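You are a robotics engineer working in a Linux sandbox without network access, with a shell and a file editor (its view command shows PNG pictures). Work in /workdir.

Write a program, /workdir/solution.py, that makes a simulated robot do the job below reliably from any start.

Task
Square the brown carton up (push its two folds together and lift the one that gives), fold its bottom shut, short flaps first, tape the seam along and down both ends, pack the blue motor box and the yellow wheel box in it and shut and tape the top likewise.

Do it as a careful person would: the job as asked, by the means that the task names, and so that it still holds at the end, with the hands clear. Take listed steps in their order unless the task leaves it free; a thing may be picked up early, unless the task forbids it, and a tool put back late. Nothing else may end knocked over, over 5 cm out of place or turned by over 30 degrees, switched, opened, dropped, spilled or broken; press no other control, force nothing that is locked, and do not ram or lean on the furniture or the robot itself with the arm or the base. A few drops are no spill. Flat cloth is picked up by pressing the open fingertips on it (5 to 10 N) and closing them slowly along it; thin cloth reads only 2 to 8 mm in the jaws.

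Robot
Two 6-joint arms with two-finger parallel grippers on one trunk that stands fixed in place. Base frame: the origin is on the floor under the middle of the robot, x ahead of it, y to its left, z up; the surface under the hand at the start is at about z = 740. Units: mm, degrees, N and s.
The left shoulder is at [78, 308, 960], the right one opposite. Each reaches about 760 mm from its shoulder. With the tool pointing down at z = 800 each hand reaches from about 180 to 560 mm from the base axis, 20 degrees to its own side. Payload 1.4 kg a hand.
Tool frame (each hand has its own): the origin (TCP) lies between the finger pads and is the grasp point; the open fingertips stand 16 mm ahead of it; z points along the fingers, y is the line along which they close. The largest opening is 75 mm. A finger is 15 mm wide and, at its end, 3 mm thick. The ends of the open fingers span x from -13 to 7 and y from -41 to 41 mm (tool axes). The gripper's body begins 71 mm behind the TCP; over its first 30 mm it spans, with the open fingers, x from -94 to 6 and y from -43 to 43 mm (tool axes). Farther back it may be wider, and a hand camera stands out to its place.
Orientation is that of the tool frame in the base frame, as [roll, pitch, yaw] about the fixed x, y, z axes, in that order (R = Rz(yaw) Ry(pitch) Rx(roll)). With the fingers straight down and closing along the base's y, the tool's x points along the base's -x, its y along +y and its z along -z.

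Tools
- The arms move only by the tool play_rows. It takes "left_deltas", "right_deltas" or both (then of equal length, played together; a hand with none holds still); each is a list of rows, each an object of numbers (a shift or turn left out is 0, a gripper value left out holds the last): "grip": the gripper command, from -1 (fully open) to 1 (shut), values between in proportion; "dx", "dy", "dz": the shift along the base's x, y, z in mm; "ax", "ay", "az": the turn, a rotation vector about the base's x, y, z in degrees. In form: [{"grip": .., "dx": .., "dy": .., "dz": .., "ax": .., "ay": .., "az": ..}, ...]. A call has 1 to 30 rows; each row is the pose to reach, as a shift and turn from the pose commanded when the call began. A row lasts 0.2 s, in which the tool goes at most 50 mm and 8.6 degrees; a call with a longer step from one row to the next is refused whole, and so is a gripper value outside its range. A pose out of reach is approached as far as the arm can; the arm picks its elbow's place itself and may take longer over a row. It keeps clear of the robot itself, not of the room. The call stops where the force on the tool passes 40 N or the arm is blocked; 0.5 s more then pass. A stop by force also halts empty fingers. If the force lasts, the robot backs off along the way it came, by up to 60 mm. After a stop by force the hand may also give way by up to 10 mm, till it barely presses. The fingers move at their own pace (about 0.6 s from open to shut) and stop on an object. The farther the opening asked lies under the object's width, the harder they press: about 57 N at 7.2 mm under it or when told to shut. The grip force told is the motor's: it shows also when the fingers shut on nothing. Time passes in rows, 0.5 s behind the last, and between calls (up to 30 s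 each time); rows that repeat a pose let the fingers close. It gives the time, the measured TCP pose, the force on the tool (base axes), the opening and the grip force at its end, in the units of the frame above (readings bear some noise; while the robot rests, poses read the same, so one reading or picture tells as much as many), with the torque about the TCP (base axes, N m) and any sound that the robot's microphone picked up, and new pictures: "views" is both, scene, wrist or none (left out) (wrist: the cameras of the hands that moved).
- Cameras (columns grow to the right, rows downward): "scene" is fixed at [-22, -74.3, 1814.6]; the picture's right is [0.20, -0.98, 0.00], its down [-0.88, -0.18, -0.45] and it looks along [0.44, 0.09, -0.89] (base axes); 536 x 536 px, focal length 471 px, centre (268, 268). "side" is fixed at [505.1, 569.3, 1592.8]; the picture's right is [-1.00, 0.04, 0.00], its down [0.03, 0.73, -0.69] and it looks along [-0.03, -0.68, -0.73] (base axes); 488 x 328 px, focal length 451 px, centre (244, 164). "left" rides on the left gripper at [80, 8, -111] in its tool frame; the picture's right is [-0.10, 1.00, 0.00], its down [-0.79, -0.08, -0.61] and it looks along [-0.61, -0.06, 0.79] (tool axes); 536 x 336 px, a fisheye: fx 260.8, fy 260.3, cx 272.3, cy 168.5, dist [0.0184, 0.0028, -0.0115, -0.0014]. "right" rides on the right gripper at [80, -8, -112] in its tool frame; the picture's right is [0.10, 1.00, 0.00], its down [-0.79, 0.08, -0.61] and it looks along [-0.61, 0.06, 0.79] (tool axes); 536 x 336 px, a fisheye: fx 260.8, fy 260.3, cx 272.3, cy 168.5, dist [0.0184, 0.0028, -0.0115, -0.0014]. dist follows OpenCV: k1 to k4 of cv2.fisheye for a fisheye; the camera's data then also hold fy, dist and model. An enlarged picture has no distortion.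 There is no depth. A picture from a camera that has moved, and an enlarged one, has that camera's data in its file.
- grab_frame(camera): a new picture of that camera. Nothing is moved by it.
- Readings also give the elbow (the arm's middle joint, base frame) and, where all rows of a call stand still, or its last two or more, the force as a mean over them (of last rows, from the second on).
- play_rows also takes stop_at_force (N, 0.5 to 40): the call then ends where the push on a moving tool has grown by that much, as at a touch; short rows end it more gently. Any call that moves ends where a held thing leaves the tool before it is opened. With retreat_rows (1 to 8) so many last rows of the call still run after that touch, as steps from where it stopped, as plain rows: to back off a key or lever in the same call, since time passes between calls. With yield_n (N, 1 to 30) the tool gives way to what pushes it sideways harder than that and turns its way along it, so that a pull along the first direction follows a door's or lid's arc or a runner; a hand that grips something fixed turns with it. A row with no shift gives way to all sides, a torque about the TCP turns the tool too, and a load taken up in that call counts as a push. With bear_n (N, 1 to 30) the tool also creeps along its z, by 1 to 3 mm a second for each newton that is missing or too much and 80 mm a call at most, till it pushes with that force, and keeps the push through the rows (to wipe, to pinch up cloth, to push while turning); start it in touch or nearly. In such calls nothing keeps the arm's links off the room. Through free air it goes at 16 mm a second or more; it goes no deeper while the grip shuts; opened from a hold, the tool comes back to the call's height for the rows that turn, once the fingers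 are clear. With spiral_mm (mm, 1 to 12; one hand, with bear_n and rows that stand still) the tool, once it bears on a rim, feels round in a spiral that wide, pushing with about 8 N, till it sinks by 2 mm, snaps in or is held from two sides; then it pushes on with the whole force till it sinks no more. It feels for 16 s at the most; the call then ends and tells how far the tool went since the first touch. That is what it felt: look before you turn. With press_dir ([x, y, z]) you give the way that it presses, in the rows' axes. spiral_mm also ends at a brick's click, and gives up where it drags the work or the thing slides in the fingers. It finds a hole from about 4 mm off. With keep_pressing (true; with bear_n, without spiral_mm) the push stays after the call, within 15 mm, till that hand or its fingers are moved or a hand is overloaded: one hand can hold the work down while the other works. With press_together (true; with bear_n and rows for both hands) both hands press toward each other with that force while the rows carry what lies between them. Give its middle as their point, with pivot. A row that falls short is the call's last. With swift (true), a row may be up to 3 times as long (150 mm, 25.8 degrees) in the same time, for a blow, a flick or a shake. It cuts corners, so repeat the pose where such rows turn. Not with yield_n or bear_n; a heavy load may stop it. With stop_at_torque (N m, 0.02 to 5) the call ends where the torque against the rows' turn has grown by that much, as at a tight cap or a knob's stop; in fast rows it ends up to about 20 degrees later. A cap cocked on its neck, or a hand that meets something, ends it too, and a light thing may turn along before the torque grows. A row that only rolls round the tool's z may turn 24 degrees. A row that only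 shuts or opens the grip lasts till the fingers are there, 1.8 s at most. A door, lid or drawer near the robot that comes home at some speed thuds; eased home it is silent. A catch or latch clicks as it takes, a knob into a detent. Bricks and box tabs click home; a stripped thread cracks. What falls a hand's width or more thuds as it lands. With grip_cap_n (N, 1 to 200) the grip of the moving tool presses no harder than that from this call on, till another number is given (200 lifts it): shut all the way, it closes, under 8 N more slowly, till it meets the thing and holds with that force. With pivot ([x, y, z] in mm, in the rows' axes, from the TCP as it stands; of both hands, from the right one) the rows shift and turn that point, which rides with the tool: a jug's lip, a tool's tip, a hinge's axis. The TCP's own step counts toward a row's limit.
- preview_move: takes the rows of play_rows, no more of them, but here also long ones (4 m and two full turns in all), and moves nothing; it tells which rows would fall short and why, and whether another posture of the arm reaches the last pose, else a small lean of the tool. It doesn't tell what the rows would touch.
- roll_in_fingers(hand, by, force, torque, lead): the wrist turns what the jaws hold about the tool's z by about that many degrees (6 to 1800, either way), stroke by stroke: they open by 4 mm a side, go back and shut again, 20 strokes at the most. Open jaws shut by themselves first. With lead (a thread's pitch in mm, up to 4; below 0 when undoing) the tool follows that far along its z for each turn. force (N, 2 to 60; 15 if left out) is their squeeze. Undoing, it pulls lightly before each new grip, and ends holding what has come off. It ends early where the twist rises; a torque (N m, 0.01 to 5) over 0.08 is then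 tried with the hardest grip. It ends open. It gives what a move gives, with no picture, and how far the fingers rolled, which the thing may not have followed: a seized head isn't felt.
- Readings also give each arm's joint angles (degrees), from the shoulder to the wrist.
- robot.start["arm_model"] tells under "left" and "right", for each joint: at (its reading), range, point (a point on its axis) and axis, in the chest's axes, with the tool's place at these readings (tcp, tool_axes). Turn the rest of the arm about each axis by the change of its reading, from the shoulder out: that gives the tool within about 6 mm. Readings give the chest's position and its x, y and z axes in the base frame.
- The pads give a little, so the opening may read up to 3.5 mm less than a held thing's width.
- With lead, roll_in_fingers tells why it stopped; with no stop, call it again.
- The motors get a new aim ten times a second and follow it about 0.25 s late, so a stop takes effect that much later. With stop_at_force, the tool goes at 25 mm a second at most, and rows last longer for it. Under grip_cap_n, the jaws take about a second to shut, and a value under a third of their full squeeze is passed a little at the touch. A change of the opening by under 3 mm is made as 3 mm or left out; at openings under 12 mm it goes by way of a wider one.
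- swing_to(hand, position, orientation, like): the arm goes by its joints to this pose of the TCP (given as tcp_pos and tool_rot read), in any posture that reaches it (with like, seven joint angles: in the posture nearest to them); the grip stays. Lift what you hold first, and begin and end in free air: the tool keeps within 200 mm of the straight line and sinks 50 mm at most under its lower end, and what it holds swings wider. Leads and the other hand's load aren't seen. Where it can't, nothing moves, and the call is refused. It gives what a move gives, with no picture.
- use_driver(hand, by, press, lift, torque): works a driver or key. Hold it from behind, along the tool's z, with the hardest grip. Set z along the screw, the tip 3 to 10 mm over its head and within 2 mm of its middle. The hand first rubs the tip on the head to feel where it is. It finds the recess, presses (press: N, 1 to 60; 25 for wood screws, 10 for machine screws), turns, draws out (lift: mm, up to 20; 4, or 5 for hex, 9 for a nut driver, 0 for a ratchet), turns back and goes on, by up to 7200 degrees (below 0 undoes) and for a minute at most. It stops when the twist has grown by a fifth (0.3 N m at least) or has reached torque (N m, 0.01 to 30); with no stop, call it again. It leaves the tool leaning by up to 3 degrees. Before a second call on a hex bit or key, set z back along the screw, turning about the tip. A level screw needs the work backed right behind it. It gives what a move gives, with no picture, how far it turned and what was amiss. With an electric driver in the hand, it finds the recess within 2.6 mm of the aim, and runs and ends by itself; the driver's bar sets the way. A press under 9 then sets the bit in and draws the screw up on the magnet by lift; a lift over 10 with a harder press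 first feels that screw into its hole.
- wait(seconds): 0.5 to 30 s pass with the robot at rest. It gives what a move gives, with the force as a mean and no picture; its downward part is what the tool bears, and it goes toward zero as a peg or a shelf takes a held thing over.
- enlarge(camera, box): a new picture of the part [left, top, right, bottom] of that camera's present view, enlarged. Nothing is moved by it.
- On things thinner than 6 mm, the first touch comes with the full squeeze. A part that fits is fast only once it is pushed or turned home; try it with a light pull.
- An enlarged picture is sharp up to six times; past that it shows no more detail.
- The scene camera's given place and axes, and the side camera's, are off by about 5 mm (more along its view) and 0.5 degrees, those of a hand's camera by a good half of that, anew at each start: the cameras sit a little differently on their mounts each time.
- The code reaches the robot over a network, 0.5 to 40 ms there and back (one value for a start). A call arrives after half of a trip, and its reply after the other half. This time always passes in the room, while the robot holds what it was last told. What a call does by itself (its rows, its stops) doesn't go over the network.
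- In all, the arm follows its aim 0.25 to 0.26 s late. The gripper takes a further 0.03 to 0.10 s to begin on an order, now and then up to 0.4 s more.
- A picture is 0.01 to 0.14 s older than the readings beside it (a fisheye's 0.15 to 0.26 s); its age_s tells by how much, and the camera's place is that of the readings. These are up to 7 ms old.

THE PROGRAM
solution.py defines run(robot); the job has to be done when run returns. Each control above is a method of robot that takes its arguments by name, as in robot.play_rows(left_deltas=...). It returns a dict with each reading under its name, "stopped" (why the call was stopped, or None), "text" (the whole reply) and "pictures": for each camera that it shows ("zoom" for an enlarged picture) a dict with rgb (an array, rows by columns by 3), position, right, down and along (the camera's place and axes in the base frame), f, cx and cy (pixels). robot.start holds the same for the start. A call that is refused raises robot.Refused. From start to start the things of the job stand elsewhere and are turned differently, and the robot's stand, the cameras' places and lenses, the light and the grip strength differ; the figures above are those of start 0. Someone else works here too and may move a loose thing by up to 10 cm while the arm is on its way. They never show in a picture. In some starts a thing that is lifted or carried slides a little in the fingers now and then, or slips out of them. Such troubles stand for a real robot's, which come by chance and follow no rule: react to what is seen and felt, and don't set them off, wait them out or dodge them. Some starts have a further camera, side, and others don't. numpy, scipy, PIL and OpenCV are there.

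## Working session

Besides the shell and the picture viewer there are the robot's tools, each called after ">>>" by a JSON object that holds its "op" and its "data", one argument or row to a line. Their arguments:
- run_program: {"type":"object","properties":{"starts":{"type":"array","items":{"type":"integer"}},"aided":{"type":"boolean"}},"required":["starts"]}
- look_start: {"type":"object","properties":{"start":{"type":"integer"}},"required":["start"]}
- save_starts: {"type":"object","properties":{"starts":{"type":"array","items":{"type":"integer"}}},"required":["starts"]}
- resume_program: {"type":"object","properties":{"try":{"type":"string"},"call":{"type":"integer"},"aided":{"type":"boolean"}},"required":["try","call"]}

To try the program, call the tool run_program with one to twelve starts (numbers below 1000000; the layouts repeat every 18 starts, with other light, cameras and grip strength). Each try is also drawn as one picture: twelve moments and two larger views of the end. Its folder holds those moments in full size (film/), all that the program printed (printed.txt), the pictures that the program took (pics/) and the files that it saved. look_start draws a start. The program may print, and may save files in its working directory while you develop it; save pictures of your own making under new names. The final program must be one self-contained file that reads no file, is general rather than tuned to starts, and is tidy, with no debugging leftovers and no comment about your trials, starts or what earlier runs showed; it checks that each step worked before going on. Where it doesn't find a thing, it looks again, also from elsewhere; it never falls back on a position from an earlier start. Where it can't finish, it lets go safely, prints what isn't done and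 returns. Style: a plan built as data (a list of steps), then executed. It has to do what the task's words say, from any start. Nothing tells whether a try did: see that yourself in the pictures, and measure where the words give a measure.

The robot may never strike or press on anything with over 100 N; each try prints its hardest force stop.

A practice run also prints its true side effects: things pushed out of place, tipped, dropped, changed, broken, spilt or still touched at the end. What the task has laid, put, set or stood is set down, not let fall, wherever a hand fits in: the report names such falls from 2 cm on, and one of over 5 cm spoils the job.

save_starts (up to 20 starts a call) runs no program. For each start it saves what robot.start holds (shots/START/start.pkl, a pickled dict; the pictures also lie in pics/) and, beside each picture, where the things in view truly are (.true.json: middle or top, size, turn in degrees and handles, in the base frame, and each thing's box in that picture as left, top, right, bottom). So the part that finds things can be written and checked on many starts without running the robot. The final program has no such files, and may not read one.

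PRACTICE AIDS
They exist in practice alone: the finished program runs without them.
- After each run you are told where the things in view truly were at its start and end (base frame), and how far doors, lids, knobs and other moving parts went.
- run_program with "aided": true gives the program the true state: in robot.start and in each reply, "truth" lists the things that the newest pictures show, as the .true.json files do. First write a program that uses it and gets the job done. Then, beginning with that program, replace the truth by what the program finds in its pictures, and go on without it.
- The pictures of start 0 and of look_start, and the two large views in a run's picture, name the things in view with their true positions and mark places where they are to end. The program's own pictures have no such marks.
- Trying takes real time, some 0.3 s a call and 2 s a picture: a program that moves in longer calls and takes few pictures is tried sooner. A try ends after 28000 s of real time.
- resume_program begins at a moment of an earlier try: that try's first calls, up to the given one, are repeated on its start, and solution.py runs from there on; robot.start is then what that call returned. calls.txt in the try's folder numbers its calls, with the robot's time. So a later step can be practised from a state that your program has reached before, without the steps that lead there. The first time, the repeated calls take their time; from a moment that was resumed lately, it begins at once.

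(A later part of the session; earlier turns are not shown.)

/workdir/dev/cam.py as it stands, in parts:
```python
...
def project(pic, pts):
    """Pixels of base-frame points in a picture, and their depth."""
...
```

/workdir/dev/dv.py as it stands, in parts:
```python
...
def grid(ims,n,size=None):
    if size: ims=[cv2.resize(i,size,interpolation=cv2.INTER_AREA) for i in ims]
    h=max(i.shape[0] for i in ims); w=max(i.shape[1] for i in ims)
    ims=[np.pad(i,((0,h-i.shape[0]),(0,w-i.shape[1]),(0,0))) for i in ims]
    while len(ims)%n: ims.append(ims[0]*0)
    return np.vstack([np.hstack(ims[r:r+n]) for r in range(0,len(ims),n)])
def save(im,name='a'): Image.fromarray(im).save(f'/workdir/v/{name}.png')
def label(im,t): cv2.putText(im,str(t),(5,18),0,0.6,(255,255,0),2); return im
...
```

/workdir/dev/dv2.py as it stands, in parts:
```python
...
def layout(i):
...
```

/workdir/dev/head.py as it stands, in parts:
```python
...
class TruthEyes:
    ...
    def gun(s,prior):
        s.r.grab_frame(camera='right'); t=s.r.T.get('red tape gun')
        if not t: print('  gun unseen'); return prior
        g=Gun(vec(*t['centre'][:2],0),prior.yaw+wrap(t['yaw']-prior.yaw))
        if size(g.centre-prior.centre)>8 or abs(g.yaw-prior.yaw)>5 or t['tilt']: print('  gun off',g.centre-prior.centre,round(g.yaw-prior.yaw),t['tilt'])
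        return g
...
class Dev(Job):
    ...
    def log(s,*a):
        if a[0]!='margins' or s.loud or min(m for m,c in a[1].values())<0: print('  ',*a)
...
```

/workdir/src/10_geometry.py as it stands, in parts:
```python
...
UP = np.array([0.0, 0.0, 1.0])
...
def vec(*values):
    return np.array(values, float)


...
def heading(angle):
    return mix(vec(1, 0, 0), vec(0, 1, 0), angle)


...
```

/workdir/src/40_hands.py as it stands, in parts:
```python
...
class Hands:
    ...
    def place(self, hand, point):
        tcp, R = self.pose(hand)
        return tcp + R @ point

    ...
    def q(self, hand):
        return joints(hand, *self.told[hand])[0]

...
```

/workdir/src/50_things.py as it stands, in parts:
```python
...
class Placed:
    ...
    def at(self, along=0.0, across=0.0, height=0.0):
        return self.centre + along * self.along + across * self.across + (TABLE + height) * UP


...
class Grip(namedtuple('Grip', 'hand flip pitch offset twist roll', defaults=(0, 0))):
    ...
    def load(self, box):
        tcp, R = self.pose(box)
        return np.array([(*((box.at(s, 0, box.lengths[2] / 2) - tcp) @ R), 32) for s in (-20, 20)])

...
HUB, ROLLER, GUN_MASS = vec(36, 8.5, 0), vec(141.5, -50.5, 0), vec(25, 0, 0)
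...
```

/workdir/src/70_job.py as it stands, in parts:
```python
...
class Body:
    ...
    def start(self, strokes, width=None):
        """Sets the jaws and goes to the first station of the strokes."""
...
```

View /workdir/runs/058_start14/film.png

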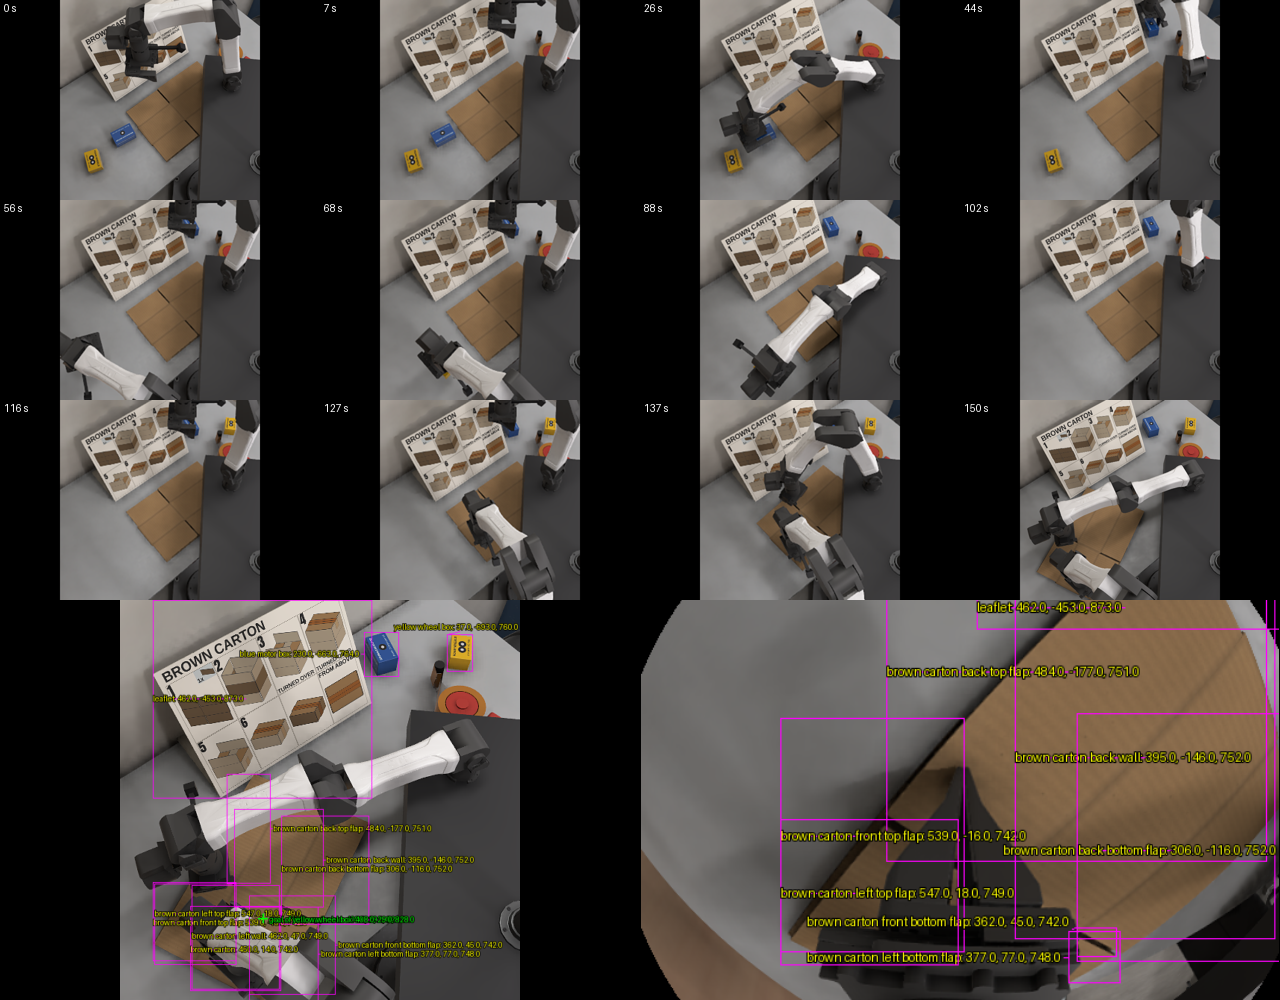

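```bash
cd /workdir && cat > /tmp/a.py <<'E'
exec(open('/workdir/dev/dv2.py').read())
ims=[label(start(i)['pictures']['scene']['rgb'].copy(),i) for i in range(18,36)]
save(grid(ims,6,(320,320)))
s=start(0); print(s.keys()); print({k:(v if k!='rgb' else v.shape) for k,v in s['pictures']['left'].items()})
print(open(glob.glob('/workdir/shots/0/pics/*scene.true.json')[0]).read()[:3000])
E
python3 /tmp/a.py
```

```text
dict_keys(['stopped', 'text', 't', 'left_tcp_pos', 'left_tool_rot', 'left_contact_force', 'left_torque', 'left_width', 'left_gripper_force', 'left_joint angles', 'left_elbow', 'right_tcp_pos', 'right_tool_rot', 'right_contact_force', 'right_torque', 'right_width', 'right_gripper_force', 'right_joint angles', 'right_elbow', 'chest position', 'chest axes', 'pictures', 'arm_model'])
{'position': array([ 205.7,  434.2, 1073.7]), 'right': array([0.1, 1. , 0. ]), 'down': array([ 0.8, -0.1,  0.6]), 'along': array([ 0.6, -0.1, -0.8]), 'f': 260.8, 'cx': 272.3, 'cy': 168.5, 'fy': 260.3, 'dist': array([ 0.,  0., -0., -0.]), 'model': 'fisheye', 'age_s': 0.201, 'rgb': (336, 536, 3)}
{"time_s": 0.0, "things": [{"name": "brown carton", "centre": [511.0, -171.0, 742.0], "size": [240.0, 101.0, 4.0], "yaw": -136.0, "tilt": 0, "foot_top_z": [740.0, 743.0]}, {"name": "blue motor box", "centre": [668.0, -21.0, 764.0], "size": [85.0, 52.0, 48.0], "yaw": -43.0, "tilt": 0, "foot_top_z": [740.0, 788.0], "box": [277, 195, 315, 233]}, {"name": "brown carton inside", "top": [480.0, -139.0, 828.0], "size": [228.0, 158.0], "yaw": -136.0}, {"name": "yellow wheel box", "centre": [592.0, 81.0, 760.0], "size": [75.0, 50.0, 40.0], "yaw": -133.0, "tilt": 0, "foot_top_z": [740.0, 780.0], "box": [235, 214, 268, 251]}, {"name": "red tape gun", "centre": [183.0, -499.0, 769.0], "size": [307.0, 125.0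, 58.0], "yaw": -27.0, "tilt": 0, "foot_top_z": [740.0, 798.0], "handles": [[91.0, -472.0, 769.0]], "box": [456, 397, 517, 508]}, {"name": "brown carton right wall", "centre": [365.0, -315.0, 745.0], "moves": "turns", "axis": [-0.7, 0.71, 0.0], "pivot": [425.0, -255.0, 743.0], "now": 2.0, "shut_open": [90.0, 0.0]}, {"name": "brown carton right top flap", "centre": [428.0, -379.0, 745.0], "handles": [[452.0, -404.0, 745.0]], "moves": "turns", "axis": [-0.71, -0.7, 0.03], "pivot": [397.0, -348.0, 745.0], "now": -0.0, "shut_open": [90.0, 0.0]}, {"name": "brown carton back wall", "centre": [390.0, -290.0, 752.0], "moves": "turns", "axis": [-0.7, 0.71, 0.0], "pivot": [304.0, -374.0, 750.0], "now": 178.0, "shut_open": [90.0, 0.0], "box": [340, 284, 439, 389]}, {"name": "brown carton right bottom flap", "centre": [302.0, -250.0, 745.0], "handles": [[297.0, -206.0, 744.0]], "moves": "turns", "axis": [0.71, 0.7, -0.03], "pivot": [332.0, -281.0, 745.0], "now": -0.0, "shut_open": [90.0, 0.0]}, {"name": "brown carton back top flap", "centre": [455.0, -357.0, 752.0], "handles": [[480.0, -382.0, 752.0]], "moves": "turns", "axis": [0.71, 0.7, 0.0], "pivot": [425.0, -326.0, 752.0], "now": 0.0, "shut_open": [90.0, 0.0], "box": [374, 268, 465, 363]}, {"name": "brown carton back bottom flap", "centre": [324.0, -223.0, 752.0], "handles": [[272.0, -225.0, 752.0]], "moves": "turns", "axis": [-0.71, -0.7, 0.0], "pivot": [354.0, -254.0, 752.0], "now": 0.0, "shut_open": [90.0, 0.0], "box": [312, 306, 404, 409]}]}
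```

View /workdir/v/a.png

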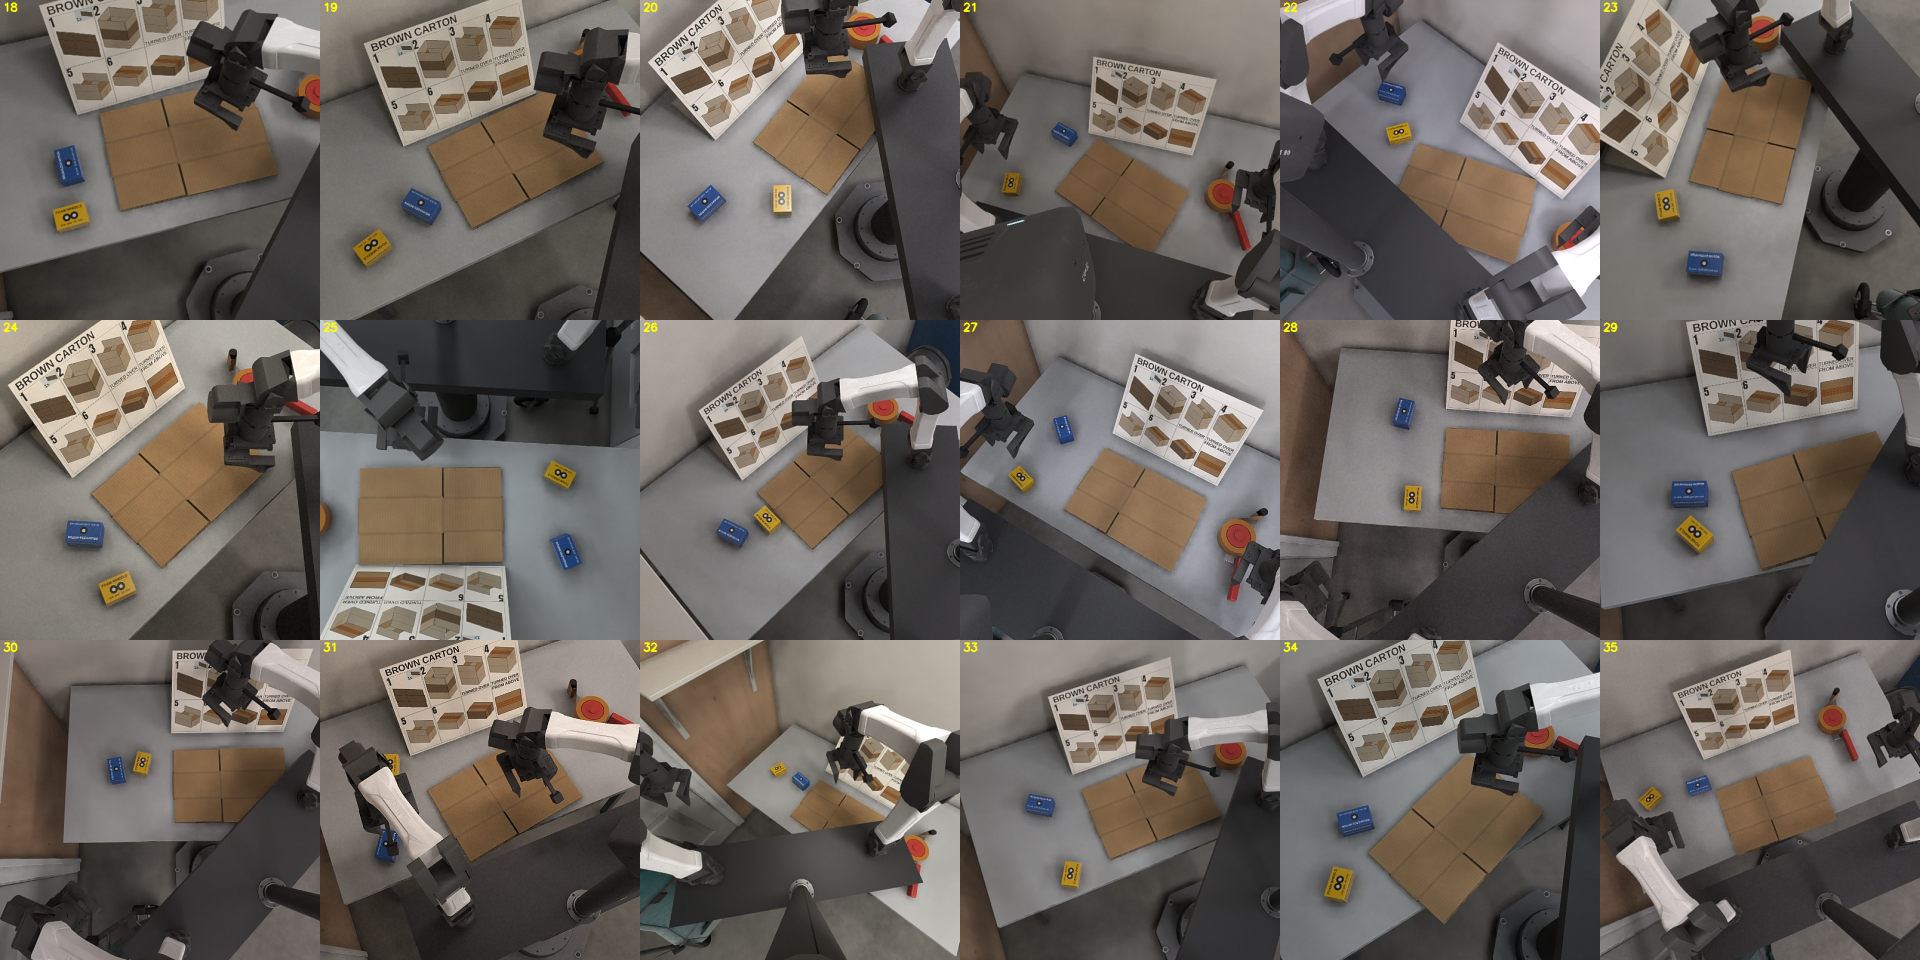

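>>> {"op": "save_starts", "data": {
  "starts": [36,37,38,39,40,41,42,43,44,45,46,47,48,49,50,51,52,53,54,55]
}}

```text
shots/36: start.pkl, pics/000_scene.true.json, pics/000_right.true.json, pics/000_left.true.json, pics/000_side.true.json
shots/37: start.pkl, pics/000_scene.true.json, pics/000_right.true.json, pics/000_left.true.json, pics/000_side.true.json
shots/38: start.pkl, pics/000_scene.true.json, pics/000_right.true.json, pics/000_left.true.json, pics/000_side.true.json
shots/39: start.pkl, pics/000_scene.true.json, pics/000_right.true.json, pics/000_left.true.json, pics/000_side.true.json
shots/40: start.pkl, pics/000_scene.true.json, pics/000_right.true.json, pics/000_left.true.json, pics/000_side.true.json
shots/41: start.pkl, pics/000_scene.true.json, pics/000_right.true.json, pics/000_left.true.json, pics/000_side.true.json
shots/42: start.pkl, pics/000_scene.true.json, pics/000_right.true.json, pics/000_left.true.json, pics/000_side.true.json
shots/43: start.pkl, pics/000_scene.true.json, pics/000_right.true.json, pics/000_left.true.json, pics/000_side.true.json
shots/44: start.pkl, pics/000_scene.true.json, pics/000_right.true.json, pics/000_left.true.json, pics/000_side.true.json
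shots/45: start.pkl, pics/000_scene.true.json, pics/000_right.true.json, pics/000_left.true.json, pics/000_side.true.json
shots/46: start.pkl, pics/000_scene.true.json, pics/000_right.true.json, pics/000_left.true.json, pics/000_side.true.json
shots/47: start.pkl, pics/000_scene.true.json, pics/000_right.true.json, pics/000_left.true.json, pics/000_side.true.json
shots/48: start.pkl, pics/000_scene.true.json, pics/000_right.true.json, pics/000_left.true.json, pics/000_side.true.json
shots/49: start.pkl, pics/000_scene.true.json, pics/000_right.true.json, pics/000_left.true.json, pics/000_side.true.json
shots/50: start.pkl, pics/000_scene.true.json, pics/000_right.true.json, pics/000_left.true.json, pics/000_side.true.json
shots/51: start.pkl, pics/000_scene.true.json, pics/000_right.true.json, pics/000_left.true.json, pics/000_side.true.json
shots/52: start.pkl, pics/000_scene.true.json, pics/000_right.true.json, pics/000_left.true.json, pics/000_side.true.json
shots/53: start.pkl, pics/000_scene.true.json, pics/000_right.true.json, pics/000_left.true.json, pics/000_side.true.json
shots/54: start.pkl, pics/000_scene.true.json, pics/000_right.true.json, pics/000_left.true.json, pics/000_side.true.json
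shots/55: start.pkl, pics/000_scene.true.json, pics/000_right.true.json, pics/000_left.true.json, pics/000_side.true.json
```

>>> {"op": "save_starts", "data": {
  "starts": [56,57,58,59,60,61,62,63,64,65,66,67,68,69,70,71,72,73,74,75]
}}

```text
shots/56: start.pkl, pics/000_scene.true.json, pics/000_right.true.json, pics/000_left.true.json, pics/000_side.true.json
shots/57: start.pkl, pics/000_scene.true.json, pics/000_right.true.json, pics/000_left.true.json, pics/000_side.true.json
shots/58: start.pkl, pics/000_scene.true.json, pics/000_right.true.json, pics/000_left.true.json, pics/000_side.true.json
shots/59: start.pkl, pics/000_scene.true.json, pics/000_right.true.json, pics/000_left.true.json, pics/000_side.true.json
shots/60: start.pkl, pics/000_scene.true.json, pics/000_right.true.json, pics/000_left.true.json, pics/000_side.true.json
shots/61: start.pkl, pics/000_scene.true.json, pics/000_right.true.json, pics/000_left.true.json, pics/000_side.true.json
shots/62: start.pkl, pics/000_scene.true.json, pics/000_right.true.json, pics/000_left.true.json, pics/000_side.true.json
shots/63: start.pkl, pics/000_scene.true.json, pics/000_right.true.json, pics/000_left.true.json, pics/000_side.true.json
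shots/64: start.pkl, pics/000_scene.true.json, pics/000_right.true.json, pics/000_left.true.json, pics/000_side.true.json
shots/65: start.pkl, pics/000_scene.true.json, pics/000_right.true.json, pics/000_left.true.json, pics/000_side.true.json
shots/66: start.pkl, pics/000_scene.true.json, pics/000_right.true.json, pics/000_left.true.json, pics/000_side.true.json
shots/67: start.pkl, pics/000_scene.true.json, pics/000_right.true.json, pics/000_left.true.json, pics/000_side.true.json
shots/68: start.pkl, pics/000_scene.true.json, pics/000_right.true.json, pics/000_left.true.json, pics/000_side.true.json
shots/69: start.pkl, pics/000_scene.true.json, pics/000_right.true.json, pics/000_left.true.json, pics/000_side.true.json
shots/70: start.pkl, pics/000_scene.true.json, pics/000_right.true.json, pics/000_left.true.json, pics/000_side.true.json
shots/71: start.pkl, pics/000_scene.true.json, pics/000_right.true.json, pics/000_left.true.json, pics/000_side.true.json
shots/72: start.pkl, pics/000_scene.true.json, pics/000_right.true.json, pics/000_left.true.json, pics/000_side.true.json
shots/73: start.pkl, pics/000_scene.true.json, pics/000_right.true.json, pics/000_left.true.json, pics/000_side.true.json
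shots/74: start.pkl, pics/000_scene.true.json, pics/000_right.true.json, pics/000_left.true.json, pics/000_side.true.json
shots/75: start.pkl, pics/000_scene.true.json, pics/000_right.true.json, pics/000_left.true.json, pics/000_side.true.json
```

>>> {"op": "save_starts", "data": {
  "starts": [76,77,78,79,80,81,82,83,84,85,86,87,88,89,90,91,92,93,94,95]
}}

```text
shots/76: start.pkl, pics/000_scene.true.json, pics/000_right.true.json, pics/000_left.true.json, pics/000_side.true.json
shots/77: start.pkl, pics/000_scene.true.json, pics/000_right.true.json, pics/000_left.true.json, pics/000_side.true.json
shots/78: start.pkl, pics/000_scene.true.json, pics/000_right.true.json, pics/000_left.true.json, pics/000_side.true.json
shots/79: start.pkl, pics/000_scene.true.json, pics/000_right.true.json, pics/000_left.true.json, pics/000_side.true.json
shots/80: start.pkl, pics/000_scene.true.json, pics/000_right.true.json, pics/000_left.true.json, pics/000_side.true.json
shots/81: start.pkl, pics/000_scene.true.json, pics/000_right.true.json, pics/000_left.true.json, pics/000_side.true.json
shots/82: start.pkl, pics/000_scene.true.json, pics/000_right.true.json, pics/000_left.true.json, pics/000_side.true.json
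shots/83: start.pkl, pics/000_scene.true.json, pics/000_right.true.json, pics/000_left.true.json, pics/000_side.true.json
shots/84: start.pkl, pics/000_scene.true.json, pics/000_right.true.json, pics/000_left.true.json, pics/000_side.true.json
shots/85: start.pkl, pics/000_scene.true.json, pics/000_right.true.json, pics/000_left.true.json, pics/000_side.true.json
shots/86: start.pkl, pics/000_scene.true.json, pics/000_right.true.json, pics/000_left.true.json, pics/000_side.true.json
shots/87: start.pkl, pics/000_scene.true.json, pics/000_right.true.json, pics/000_left.true.json, pics/000_side.true.json
shots/88: start.pkl, pics/000_scene.true.json, pics/000_right.true.json, pics/000_left.true.json, pics/000_side.true.json
shots/89: start.pkl, pics/000_scene.true.json, pics/000_right.true.json, pics/000_left.true.json, pics/000_side.true.json
shots/90: start.pkl, pics/000_scene.true.json, pics/000_right.true.json, pics/000_left.true.json, pics/000_side.true.json
shots/91: start.pkl, pics/000_scene.true.json, pics/000_right.true.json, pics/000_left.true.json, pics/000_side.true.json
shots/92: start.pkl, pics/000_scene.true.json, pics/000_right.true.json, pics/000_left.true.json, pics/000_side.true.json
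shots/93: start.pkl, pics/000_scene.true.json, pics/000_right.true.json, pics/000_left.true.json, pics/000_side.true.json
shots/94: start.pkl, pics/000_scene.true.json, pics/000_right.true.json, pics/000_left.true.json, pics/000_side.true.json
shots/95: start.pkl, pics/000_scene.true.json, pics/000_right.true.json, pics/000_left.true.json, pics/000_side.true.json
```

>>> {"op": "save_starts", "data": {
  "starts": [96,97,98,99,100,101,102,103,104,105,106,107]
}}

```text
shots/96: start.pkl, pics/000_scene.true.json, pics/000_right.true.json, pics/000_left.true.json, pics/000_side.true.json
shots/97: start.pkl, pics/000_scene.true.json, pics/000_right.true.json, pics/000_left.true.json, pics/000_side.true.json
shots/98: start.pkl, pics/000_scene.true.json, pics/000_right.true.json, pics/000_left.true.json, pics/000_side.true.json
shots/99: start.pkl, pics/000_scene.true.json, pics/000_right.true.json, pics/000_left.true.json, pics/000_side.true.json
shots/100: start.pkl, pics/000_scene.true.json, pics/000_right.true.json, pics/000_left.true.json, pics/000_side.true.json
shots/101: start.pkl, pics/000_scene.true.json, pics/000_right.true.json, pics/000_left.true.json, pics/000_side.true.json
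shots/102: start.pkl, pics/000_scene.true.json, pics/000_right.true.json, pics/000_left.true.json, pics/000_side.true.json
shots/103: start.pkl, pics/000_scene.true.json, pics/000_right.true.json, pics/000_left.true.json, pics/000_side.true.json
shots/104: start.pkl, pics/000_scene.true.json, pics/000_right.true.json, pics/000_left.true.json, pics/000_side.true.json
shots/105: start.pkl, pics/000_scene.true.json, pics/000_right.true.json, pics/000_left.true.json, pics/000_side.true.json
shots/106: start.pkl, pics/000_scene.true.json, pics/000_right.true.json, pics/000_left.true.json, pics/000_side.true.json
shots/107: start.pkl, pics/000_scene.true.json, pics/000_right.true.json, pics/000_left.true.json, pics/000_side.true.json
```

```bash
cd /workdir && cat > /tmp/a.py <<'E'
exec(open('/workdir/dev/dv2.py').read())
np.set_printoptions(precision=2,suppress=True,linewidth=200)
for L in range(18):
    o=f'{L:2d} '
    for i in range(L,108,18):
        s=start(i); p=s['pictures']['scene']; c=p['position']
        o+=f"| {c[0]:4.0f},{c[1]:4.0f},{c[2]:4.0f} f{p['f']:3.0f} {p['rgb'].shape[1]}{'S' if 'side' in s['pictures'] else ' '}{'F' if p.get('model') else ''}"
    print(o)
print({(start(i)['pictures']['right']['rgb'].shape,start(i)['pictures']['right'].get('model'),round(start(i)['pictures']['right']['f']/10)) for i in range(108)})
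for L in (0,4,7,14):
  for i in range(L,108,18):
    s=start(i); T={}
    for f in glob.glob(f'shots/{i}/pics/*.true.json'):
        for t in json.load(open(f))['things']: T[t['name']]=t
    print(i,np.array(s['right_tcp_pos']),[ (T[k].get('centre') or T[k].get('top'))[:2]+[T[k]['yaw']] for k in ('brown carton inside','blue motor box','yellow wheel box','red tape gun') if k in T])
ims=[label(start(i)['pictures']['scene']['rgb'].copy(),i) for i in range(36,84)]
save(grid(ims,8,(245,245)))
E
python3 /tmp/a.py
```

```text
 0 |  -22, -74,1815 f471 536S|  321, 139,1812 f736 536S|  262,  24,1827 f438 536S|  214, 143,1801 f548 536S|  307, 328,1757 f736 536S|  431, 332,1754 f736 536S
 1 |  446, 155,1812 f736 536S|  358, 224,1790 f719 536S|  234, 207,2149 f736 536S|  259, 208,1786 f690 536S|  572, 229,1766 f682 536S|  463, 211,1790 f736 536S
 2 |  284, 223,1796 f710 536S|  422, 211,1791 f626 536S|  300, 285,2144 f736 536S|  329,  72,1834 f675 536S|  269, 299,2139 f736 536S|  114, 162,1797 f569 536S
 3 |  146,-166,1746 f559 536S|   18, -80,1723 f478 536S|  144, 266,1707 f655 536S|   79, 145,1704 f684 536S|  293, -62,1783 f609 536S|  156,-154,1750 f566 536S
 4 |   37,  58,1819 f591 536S|   10,-245,1777 f574 536S|   23,   3,1784 f704 536S|  138, 218,1789 f565 536S|  270, 258,1784 f503 536S|  617, 334,2064 f730 536S
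 5 |  444, 450,2079 f736 536S|  607, 217,1756 f634 536S|  -51, 154,2101 f736 536S|  410, 279,1770 f642 536S|  349, 246,1785 f691 536S|  340, 109,1819 f662 536S
 6 |  464, 166,1822 f736 536S|  480, 175,1818 f736 536S|  470, 250,1793 f736 536S|  268,  50,1848 f497 536S|  527, 219,1796 f736 536S|  410, 160,1828 f736 536S
 7 |  214, -34,1846 f479 536S|  491, 128,1804 f613 536S|  230, 267,1725 f681 536S|  -26,  90,2144 f659 536S|  171, 269,1819 f496 536S|  249, -14,1772 f463 536S
 8 |  339, 155,1805 f736 536S|  404, 347,2109 f736 536S|  354, 282,2132 f736 536S|  372, 222,1784 f736 536S|  342, 352,2109 f736 536S|    9, 290,2091 f736 536S
 9 |   84,  88,1862 f502 536S|  112,-126,1775 f538 536S|  175,  -9,1879 f524 536S|  139,-186,1838 f560 536S|   89, 318,2057 f736 536S|   56, -85,1762 f526 536S
10 |   92, 262,1760 f736 536S|  204, 124,1808 f564 536S|  188, 133,1808 f556 536S|   -5, 378,2070 f736 536S|   82, -77,1748 f634 536S|   94,  78,1731 f648 536S
11 |  353, 458,2077 f736 536S|  119, 281,1762 f736 536S|   64,   5,1690 f625 536S|  160, 173,1806 f614 536S|  129, 371,2107 f736 536S|   21,  96,1788 f736 536S
12 |  240, 267,1765 f713 536S|  263, 154,1798 f500 536S|  421,  90,1734 f633 536S|  181, 134,1801 f580 536S|  191,  69,1808 f500 536S|  206,  36,1742 f518 536S
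13 |   67, 197,1840 f522 536S|  -77, 313,2025 f736 536S|  461, 218,2104 f736 536S|  168, 319,1726 f474 536S|  162, 298,1729 f639 536S|  188, 113,1748 f615 536S
14 |  280, 250,1771 f707 536S|   16,  -9,1482 f263 536S|  125,   7,1814 f473 536S|  521, 313,2092 f736 536S|  371, 250,1765 f690 536S|  244,  34,1822 f549 536S
15 |  357, 188,1854 f702 536S|  272, 392,2125 f736 536S|  327, 231,1843 f709 536S|  326, 354,1768 f695 536S|  319, 142,1830 f696 536S|  178, 233,1832 f736 536S
16 |  441, 148,1875 f653 536S|  398, 294,1843 f725 536S|  411, 327,1832 f736 536S|  439,  16,1803 f690 536S|  377, 245,1856 f689 536S|  332, 158,1767 f691 536S
17 |   52, 279,1758 f588 536S|  180, 141,1870 f490 536S|   17, 300,2126 f736 536S|  171, 447,1770 f556 536S|  206, 265,1799 f579 536S|  182, 126,1882 f486 536S
{((336, 536, 3), 'fisheye', 26)}
0 [ 229.9 -492.8  993.6] [[480.0, -139.0, -136.0], [668.0, -21.0, -43.0], [592.0, 81.0, -133.0], [183.0, -499.0, -27.0]]
18 [ 353.2 -276.2  962.6] [[480.0, -139.0, -136.0], [668.0, -21.0, -43.0], [592.0, 81.0, -133.0], [183.0, -499.0, -27.0]]
36 [ 320.3 -230.1 1026.7] [[480.0, -139.0, -136.0], [668.0, -21.0, -43.0], [592.0, 81.0, -133.0], [183.0, -499.0, -27.0]]
54 [ 318.4 -233.5  962.7] [[480.0, -139.0, -136.0], [668.0, -21.0, -43.0], [592.0, 81.0, -133.0], [183.0, -499.0, -27.0]]
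72 [ 330.2 -216.3  962.5] [[480.0, -139.0, -136.0], [668.0, -21.0, -43.0], [592.0, 81.0, -133.0], [183.0, -499.0, -27.0]]
90 [ 342.8 -195.8  962.9] [[480.0, -139.0, -136.0], [668.0, -21.0, -43.0], [592.0, 81.0, -133.0], [183.0, -499.0, -27.0]]
4 [ 301.5 -390.4  960.5] [[219.0, -15.0, -67.0], [407.0, 360.0, -66.0], [312.0, 227.0, -31.0], [371.0, -413.0, 11.0]]
22 [ 301.1 -390.4  960.7] [[219.0, -15.0, -67.0], [407.0, 360.0, -66.0], [312.0, 227.0, -31.0], [371.0, -413.0, 11.0]]
40 [271.  -33.2 962.9] [[219.0, -15.0, -67.0], [407.0, 360.0, -66.0], [312.0, 227.0, -31.0], [371.0, -413.0, 11.0]]
58 [272.9  -0.4 963.1] [[219.0, -15.0, -67.0], [407.0, 360.0, -66.0], [312.0, 227.0, -31.0]]
76 [273.    5.1 963. ] [[219.0, -15.0, -67.0], [407.0, 360.0, -66.0], [312.0, 227.0, -31.0]]
94 [272.5  -8.2 963. ] [[219.0, -15.0, -67.0], [407.0, 360.0, -66.0], [312.0, 227.0, -31.0]]
7 [ 301.2 -387.9  959.6] [[456.0, 68.0, -86.0], [584.0, 368.0, -155.0], [373.0, 344.0, -115.0], [499.0, -362.0, 10.0]]
25 [271.4 -38.4 962.5] [[456.0, 68.0, -86.0], [584.0, 368.0, -155.0], [373.0, 344.0, -115.0], [499.0, -362.0, 10.0]]
43 [272.1 -32.5 962.7] [[456.0, 68.0, -86.0], [584.0, 368.0, -155.0], [373.0, 344.0, -115.0], [499.0, -362.0, 10.0]]
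61 [ 301.5 -388.   960.1] [[456.0, 68.0, -86.0], [584.0, 368.0, -155.0], [373.0, 344.0, -115.0], [499.0, -362.0, 10.0]]
79 [ 302.1 -388.   959.4] [[456.0, 68.0, -86.0], [584.0, 368.0, -155.0], [373.0, 344.0, -115.0], [499.0, -362.0, 10.0]]
97 [271.1 -35.  963. ] [[456.0, 68.0, -86.0], [584.0, 368.0, -155.0], [373.0, 344.0, -115.0], [499.0, -362.0, 10.0]]
14 [ 352.6 -265.2  962.6] [[262.0, -142.0, -135.0], [461.0, -76.0, 36.0], [556.0, 36.0, 117.0], [6.0, -495.0, -35.0]]
32 [ 320.4 -231.4  962.4] [[262.0, -142.0, -135.0], [461.0, -76.0, 36.0], [556.0, 36.0, 117.0], [6.0, -495.0, -35.0]]
50 [ 317.8 -299.9 1030.9] [[262.0, -142.0, -135.0], [461.0, -76.0, 36.0], [556.0, 36.0, 117.0], [6.0, -495.0, -35.0]]
68 [ 300.2 -256.9  962.6] [[262.0, -142.0, -135.0], [461.0, -76.0, 36.0], [556.0, 36.0, 117.0], [6.0, -495.0, -35.0]]
86 [ 280.8 -277.9 1033.3] [[262.0, -142.0, -135.0], [461.0, -76.0, 36.0], [556.0, 36.0, 117.0], [6.0, -495.0, -35.0]]
104 [ 366.  -295.8  962.7] [[262.0, -142.0, -135.0], [461.0, -76.0, 36.0], [556.0, 36.0, 117.0], [6.0, -495.0, -35.0]]
```

View /workdir/v/a.png

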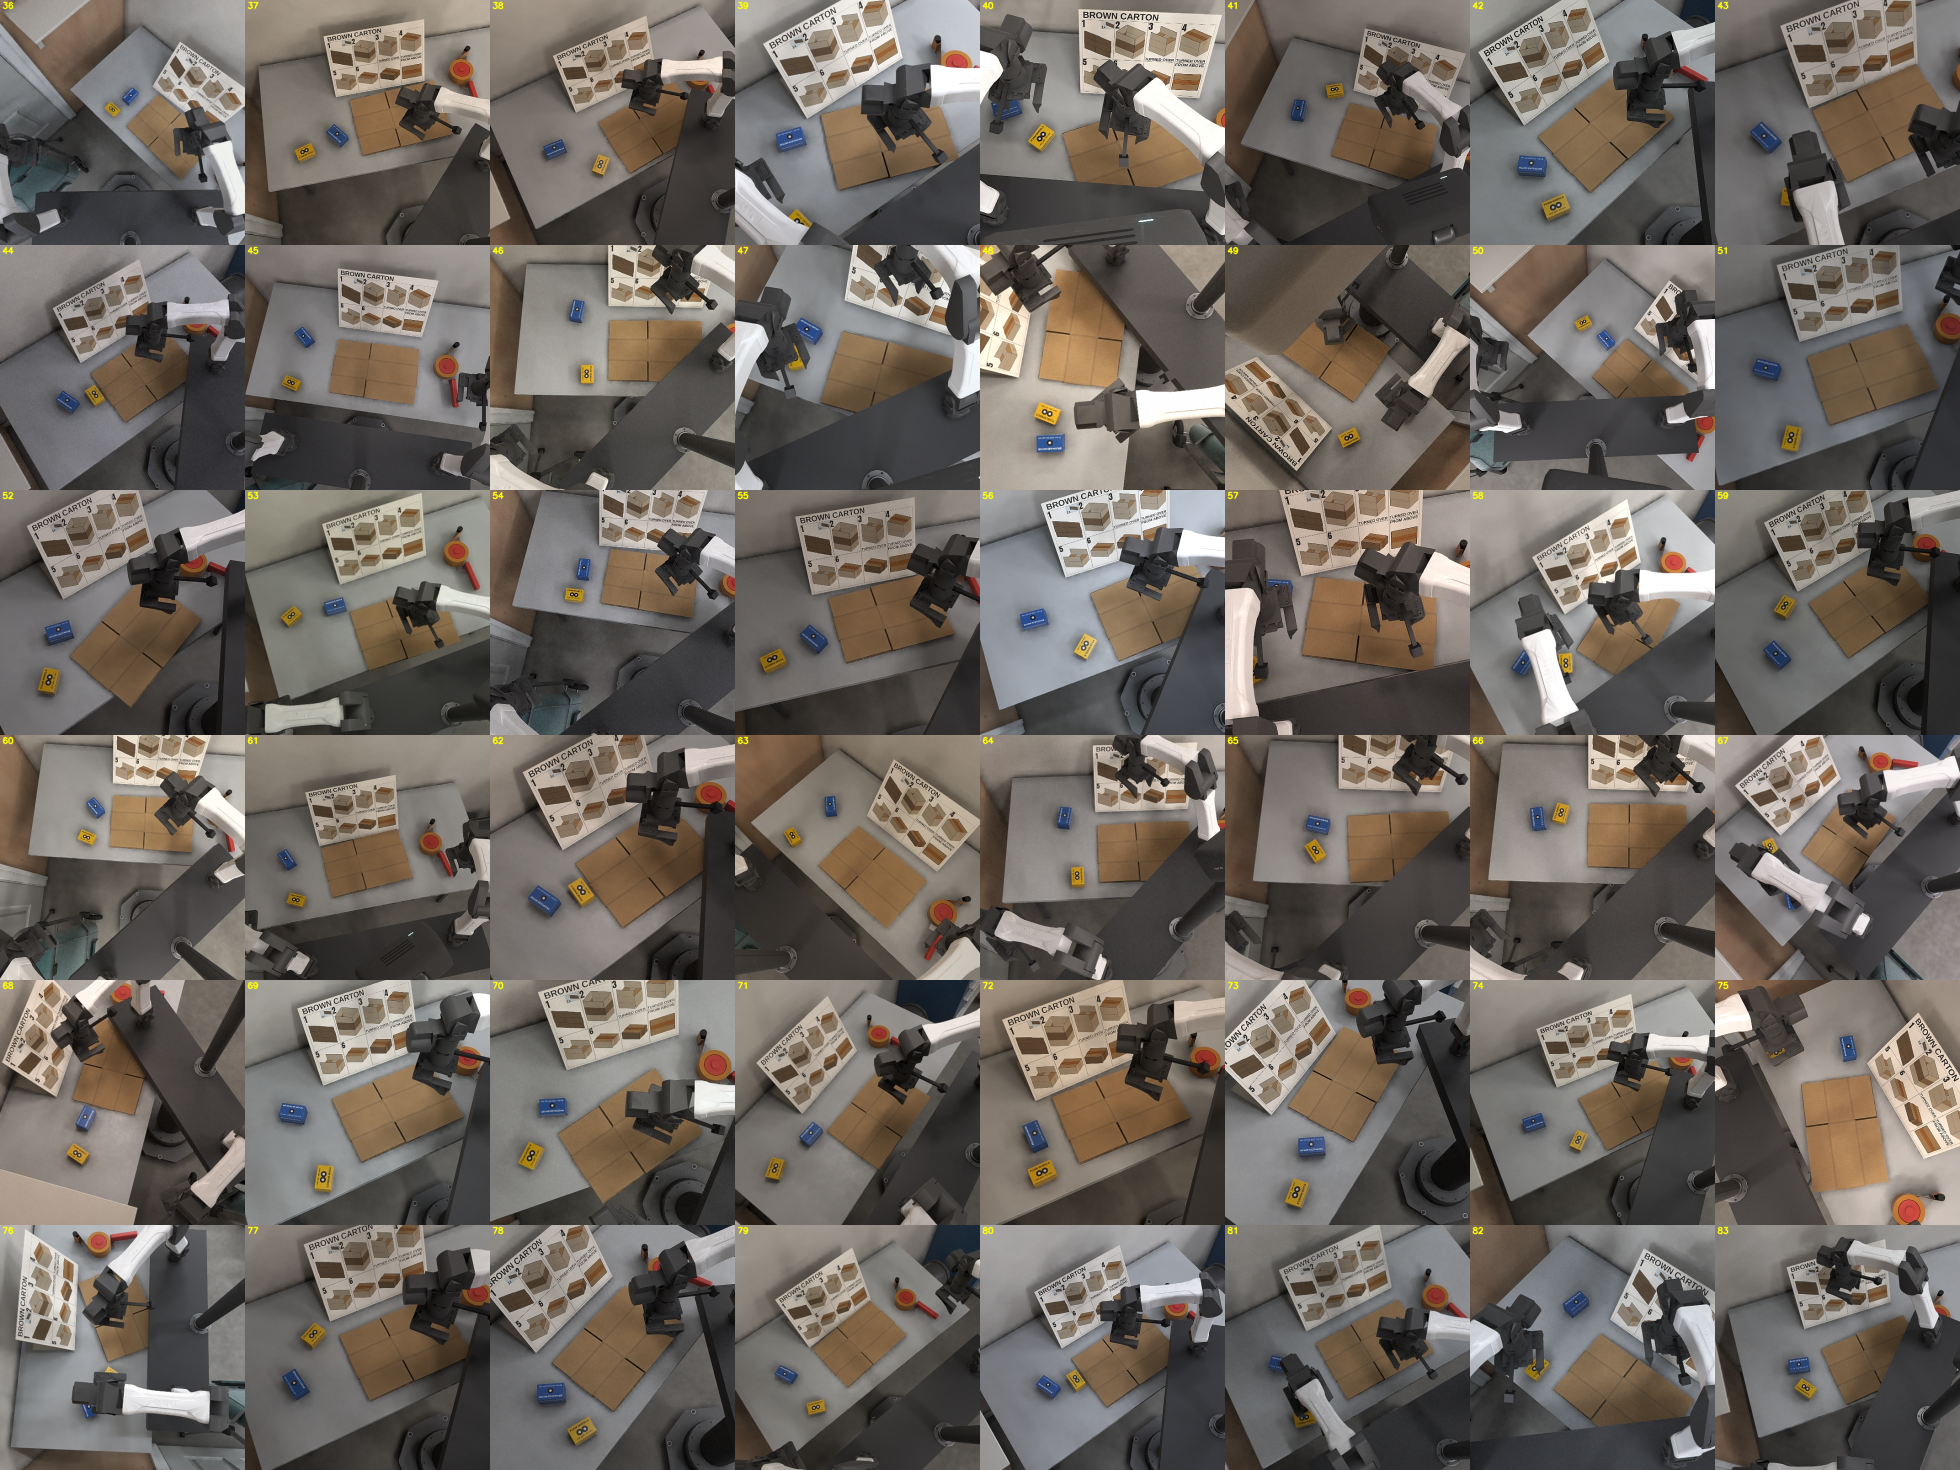

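```bash
cd /workdir && cat > /tmp/a.py <<'E'
exec(open('/workdir/dev/dv2.py').read())
np.set_printoptions(precision=2,suppress=True,linewidth=200)
rows={}
def med(p,pts):
    px,d=project(p,pts); H,W=p['rgb'].shape[:2]
    ok=(d>0)&(px[:,0]>2)&(px[:,0]<W-3)&(px[:,1]>2)&(px[:,1]<H-3)
    if ok.sum()<0.6*len(ok): return None
    c=p['rgb'][px[ok,1].astype(int),px[ok,0].astype(int)].astype(float)
    return c
def ab(c): return np.array([np.log((c[0]+2)/(c[1]+2)),np.log((c[2]+2)/(c[1]+2)),np.log(c[1]+2)])
g=np.array([(x,y) for x in np.linspace(-1,1,15) for y in np.linspace(-1,1,15)])
for i in range(108):
    s=start(i); bench,fl,gun,boxes=layout(i)
    for cam in ('scene','left','right'):
        p=s['pictures'][cam]; rgb=p['rgb'].reshape(-1,3).astype(float)
        L=np.log(rgb+2); a=L[:,0]-L[:,1]; b=L[:,2]-L[:,1]
        m=(np.abs(a)<0.16)&(np.abs(b)<0.16)&(rgb[:,1]>60)&(rgb.max(1)<250)
        w=ab(np.median(rgb[m],0)) if m.sum()>500 else None
        if w is None: print('nowhite',i,cam); continue
        rows.setdefault((cam!='scene','white'),[]).append(w)
        T={'card':np.array([fl.at(-85+x*150,y*90,10) for x,y in g]),
           'blue':np.array([boxes['blue motor box'].at(x*30,y*18,48) for x,y in g]),
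           'yellow':np.array([boxes['yellow wheel box'].at(x*28,y*16,40) for x,y in g]),
           'table':np.array([bench.foot+UP*740+bench.inward*(-250+x*100)+np.cross(UP,bench.inward)*(480+y*70) for x,y in g]),
           'red':np.array([gun.place(HUB+vec(x*15,y*15,27)) for x,y in g]),
           'orange':np.array([gun.place(HUB+heading(k*5)*47+UP*24) for k in range(72)])}
        for k,pts in T.items():
            c=med(p,pts)
            if c is None: continue
            sat=(c.max(1)-c.min(1))/(c.max(1)+1)
            if k!='table':
                if (sat>0.25).mean()<0.4: continue
                c=c[sat>0.25]
            v=ab(np.median(c,0))-w
            if k=='table' and v[2]<-0.5: continue
            rows.setdefault((cam!='scene',k),[]).append(v)
for k,v in sorted(rows.items()):
    v=np.array(v); q=np.percentile(v,[0,5,50,95,100],axis=0)
    print(k,len(v),'a',q[:,0],'b',q[:,1],'L',q[:,2])
ims=[label(start(i)['pictures'][c]['rgb'].copy(),i) for i in range(18,42,2) for c in ('left','right')]
save(grid(ims,6,(322,202)))
E
python3 /tmp/a.py
```

```text
(False, 'blue') 103 a [-0.75 -0.57 -0.46 -0.38 -0.24] b [0.42 0.5  0.54 0.59 0.62] L [-0.96 -0.77 -0.61 -0.47 -0.17]
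(False, 'card') 108 a [0.19 0.2  0.22 0.23 0.25] b [-0.35 -0.34 -0.32 -0.3  -0.28] L [-0.52 -0.44 -0.23 -0.09  0.09]
(False, 'orange') 53 a [0.35 0.37 0.41 0.86 0.96] b [-0.79 -0.76 -0.68 -0.21 -0.13] L [-0.85 -0.75 -0.31 -0.08  0.  ]
(False, 'red') 55 a [0.83 0.85 1.   1.05 1.11] b [-0.19 -0.12 -0.09 -0.05 -0.02] L [-1.05 -0.98 -0.81 -0.57 -0.49]
(False, 'table') 99 a [-0.04 -0.02 -0.01  0.01  0.03] b [-0.03 -0.01  0.01  0.03  0.03] L [-0.39 -0.23 -0.01  0.2   0.52]
(False, 'white') 108 a [-0.05 -0.02  0.02  0.08  0.1 ] b [-0.11 -0.08 -0.03  0.03  0.03] L [4.62 4.68 4.83 4.94 5.  ]
(False, 'yellow') 100 a [0.11 0.19 0.23 0.26 0.26] b [-2.48 -2.06 -1.43 -0.83 -0.37] L [-0.44 -0.17  0.07  0.25  0.51]
(True, 'blue') 126 a [-0.62 -0.55 -0.34  0.1   0.23] b [-0.28 -0.14  0.48  0.59  0.61] L [-1.62 -0.85 -0.54 -0.01  0.05]
(True, 'card') 151 a [0.18 0.2  0.22 0.24 0.25] b [-0.36 -0.34 -0.32 -0.3  -0.27] L [-0.57 -0.38 -0.16  0.23  0.33]
(True, 'orange') 72 a [-0.31 -0.3   0.46  0.96  0.98] b [-0.79 -0.73 -0.32  0.27  0.29] L [-2.11 -0.91 -0.6  -0.27 -0.16]
(True, 'red') 72 a [-0.3  -0.27  0.96  1.04  1.13] b [-0.75 -0.63 -0.13  0.25  0.29] L [-2.14 -1.09 -0.78 -0.16  0.02]
(True, 'table') 105 a [-0.05 -0.03 -0.    0.02  0.14] b [-0.65 -0.02  0.01  0.05  0.13] L [-0.45 -0.39 -0.06  0.21  0.4 ]
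(True, 'white') 216 a [-0.08 -0.04  0.02  0.07  0.1 ] b [-0.11 -0.07 -0.02  0.03  0.08] L [4.54 4.64 4.88 5.09 5.2 ]
(True, 'yellow') 132 a [0.11 0.16 0.2  0.25 0.27] b [-1.79 -1.63 -1.17 -0.7  -0.1 ] L [-1.39 -0.3  -0.02  0.39  0.54]
```

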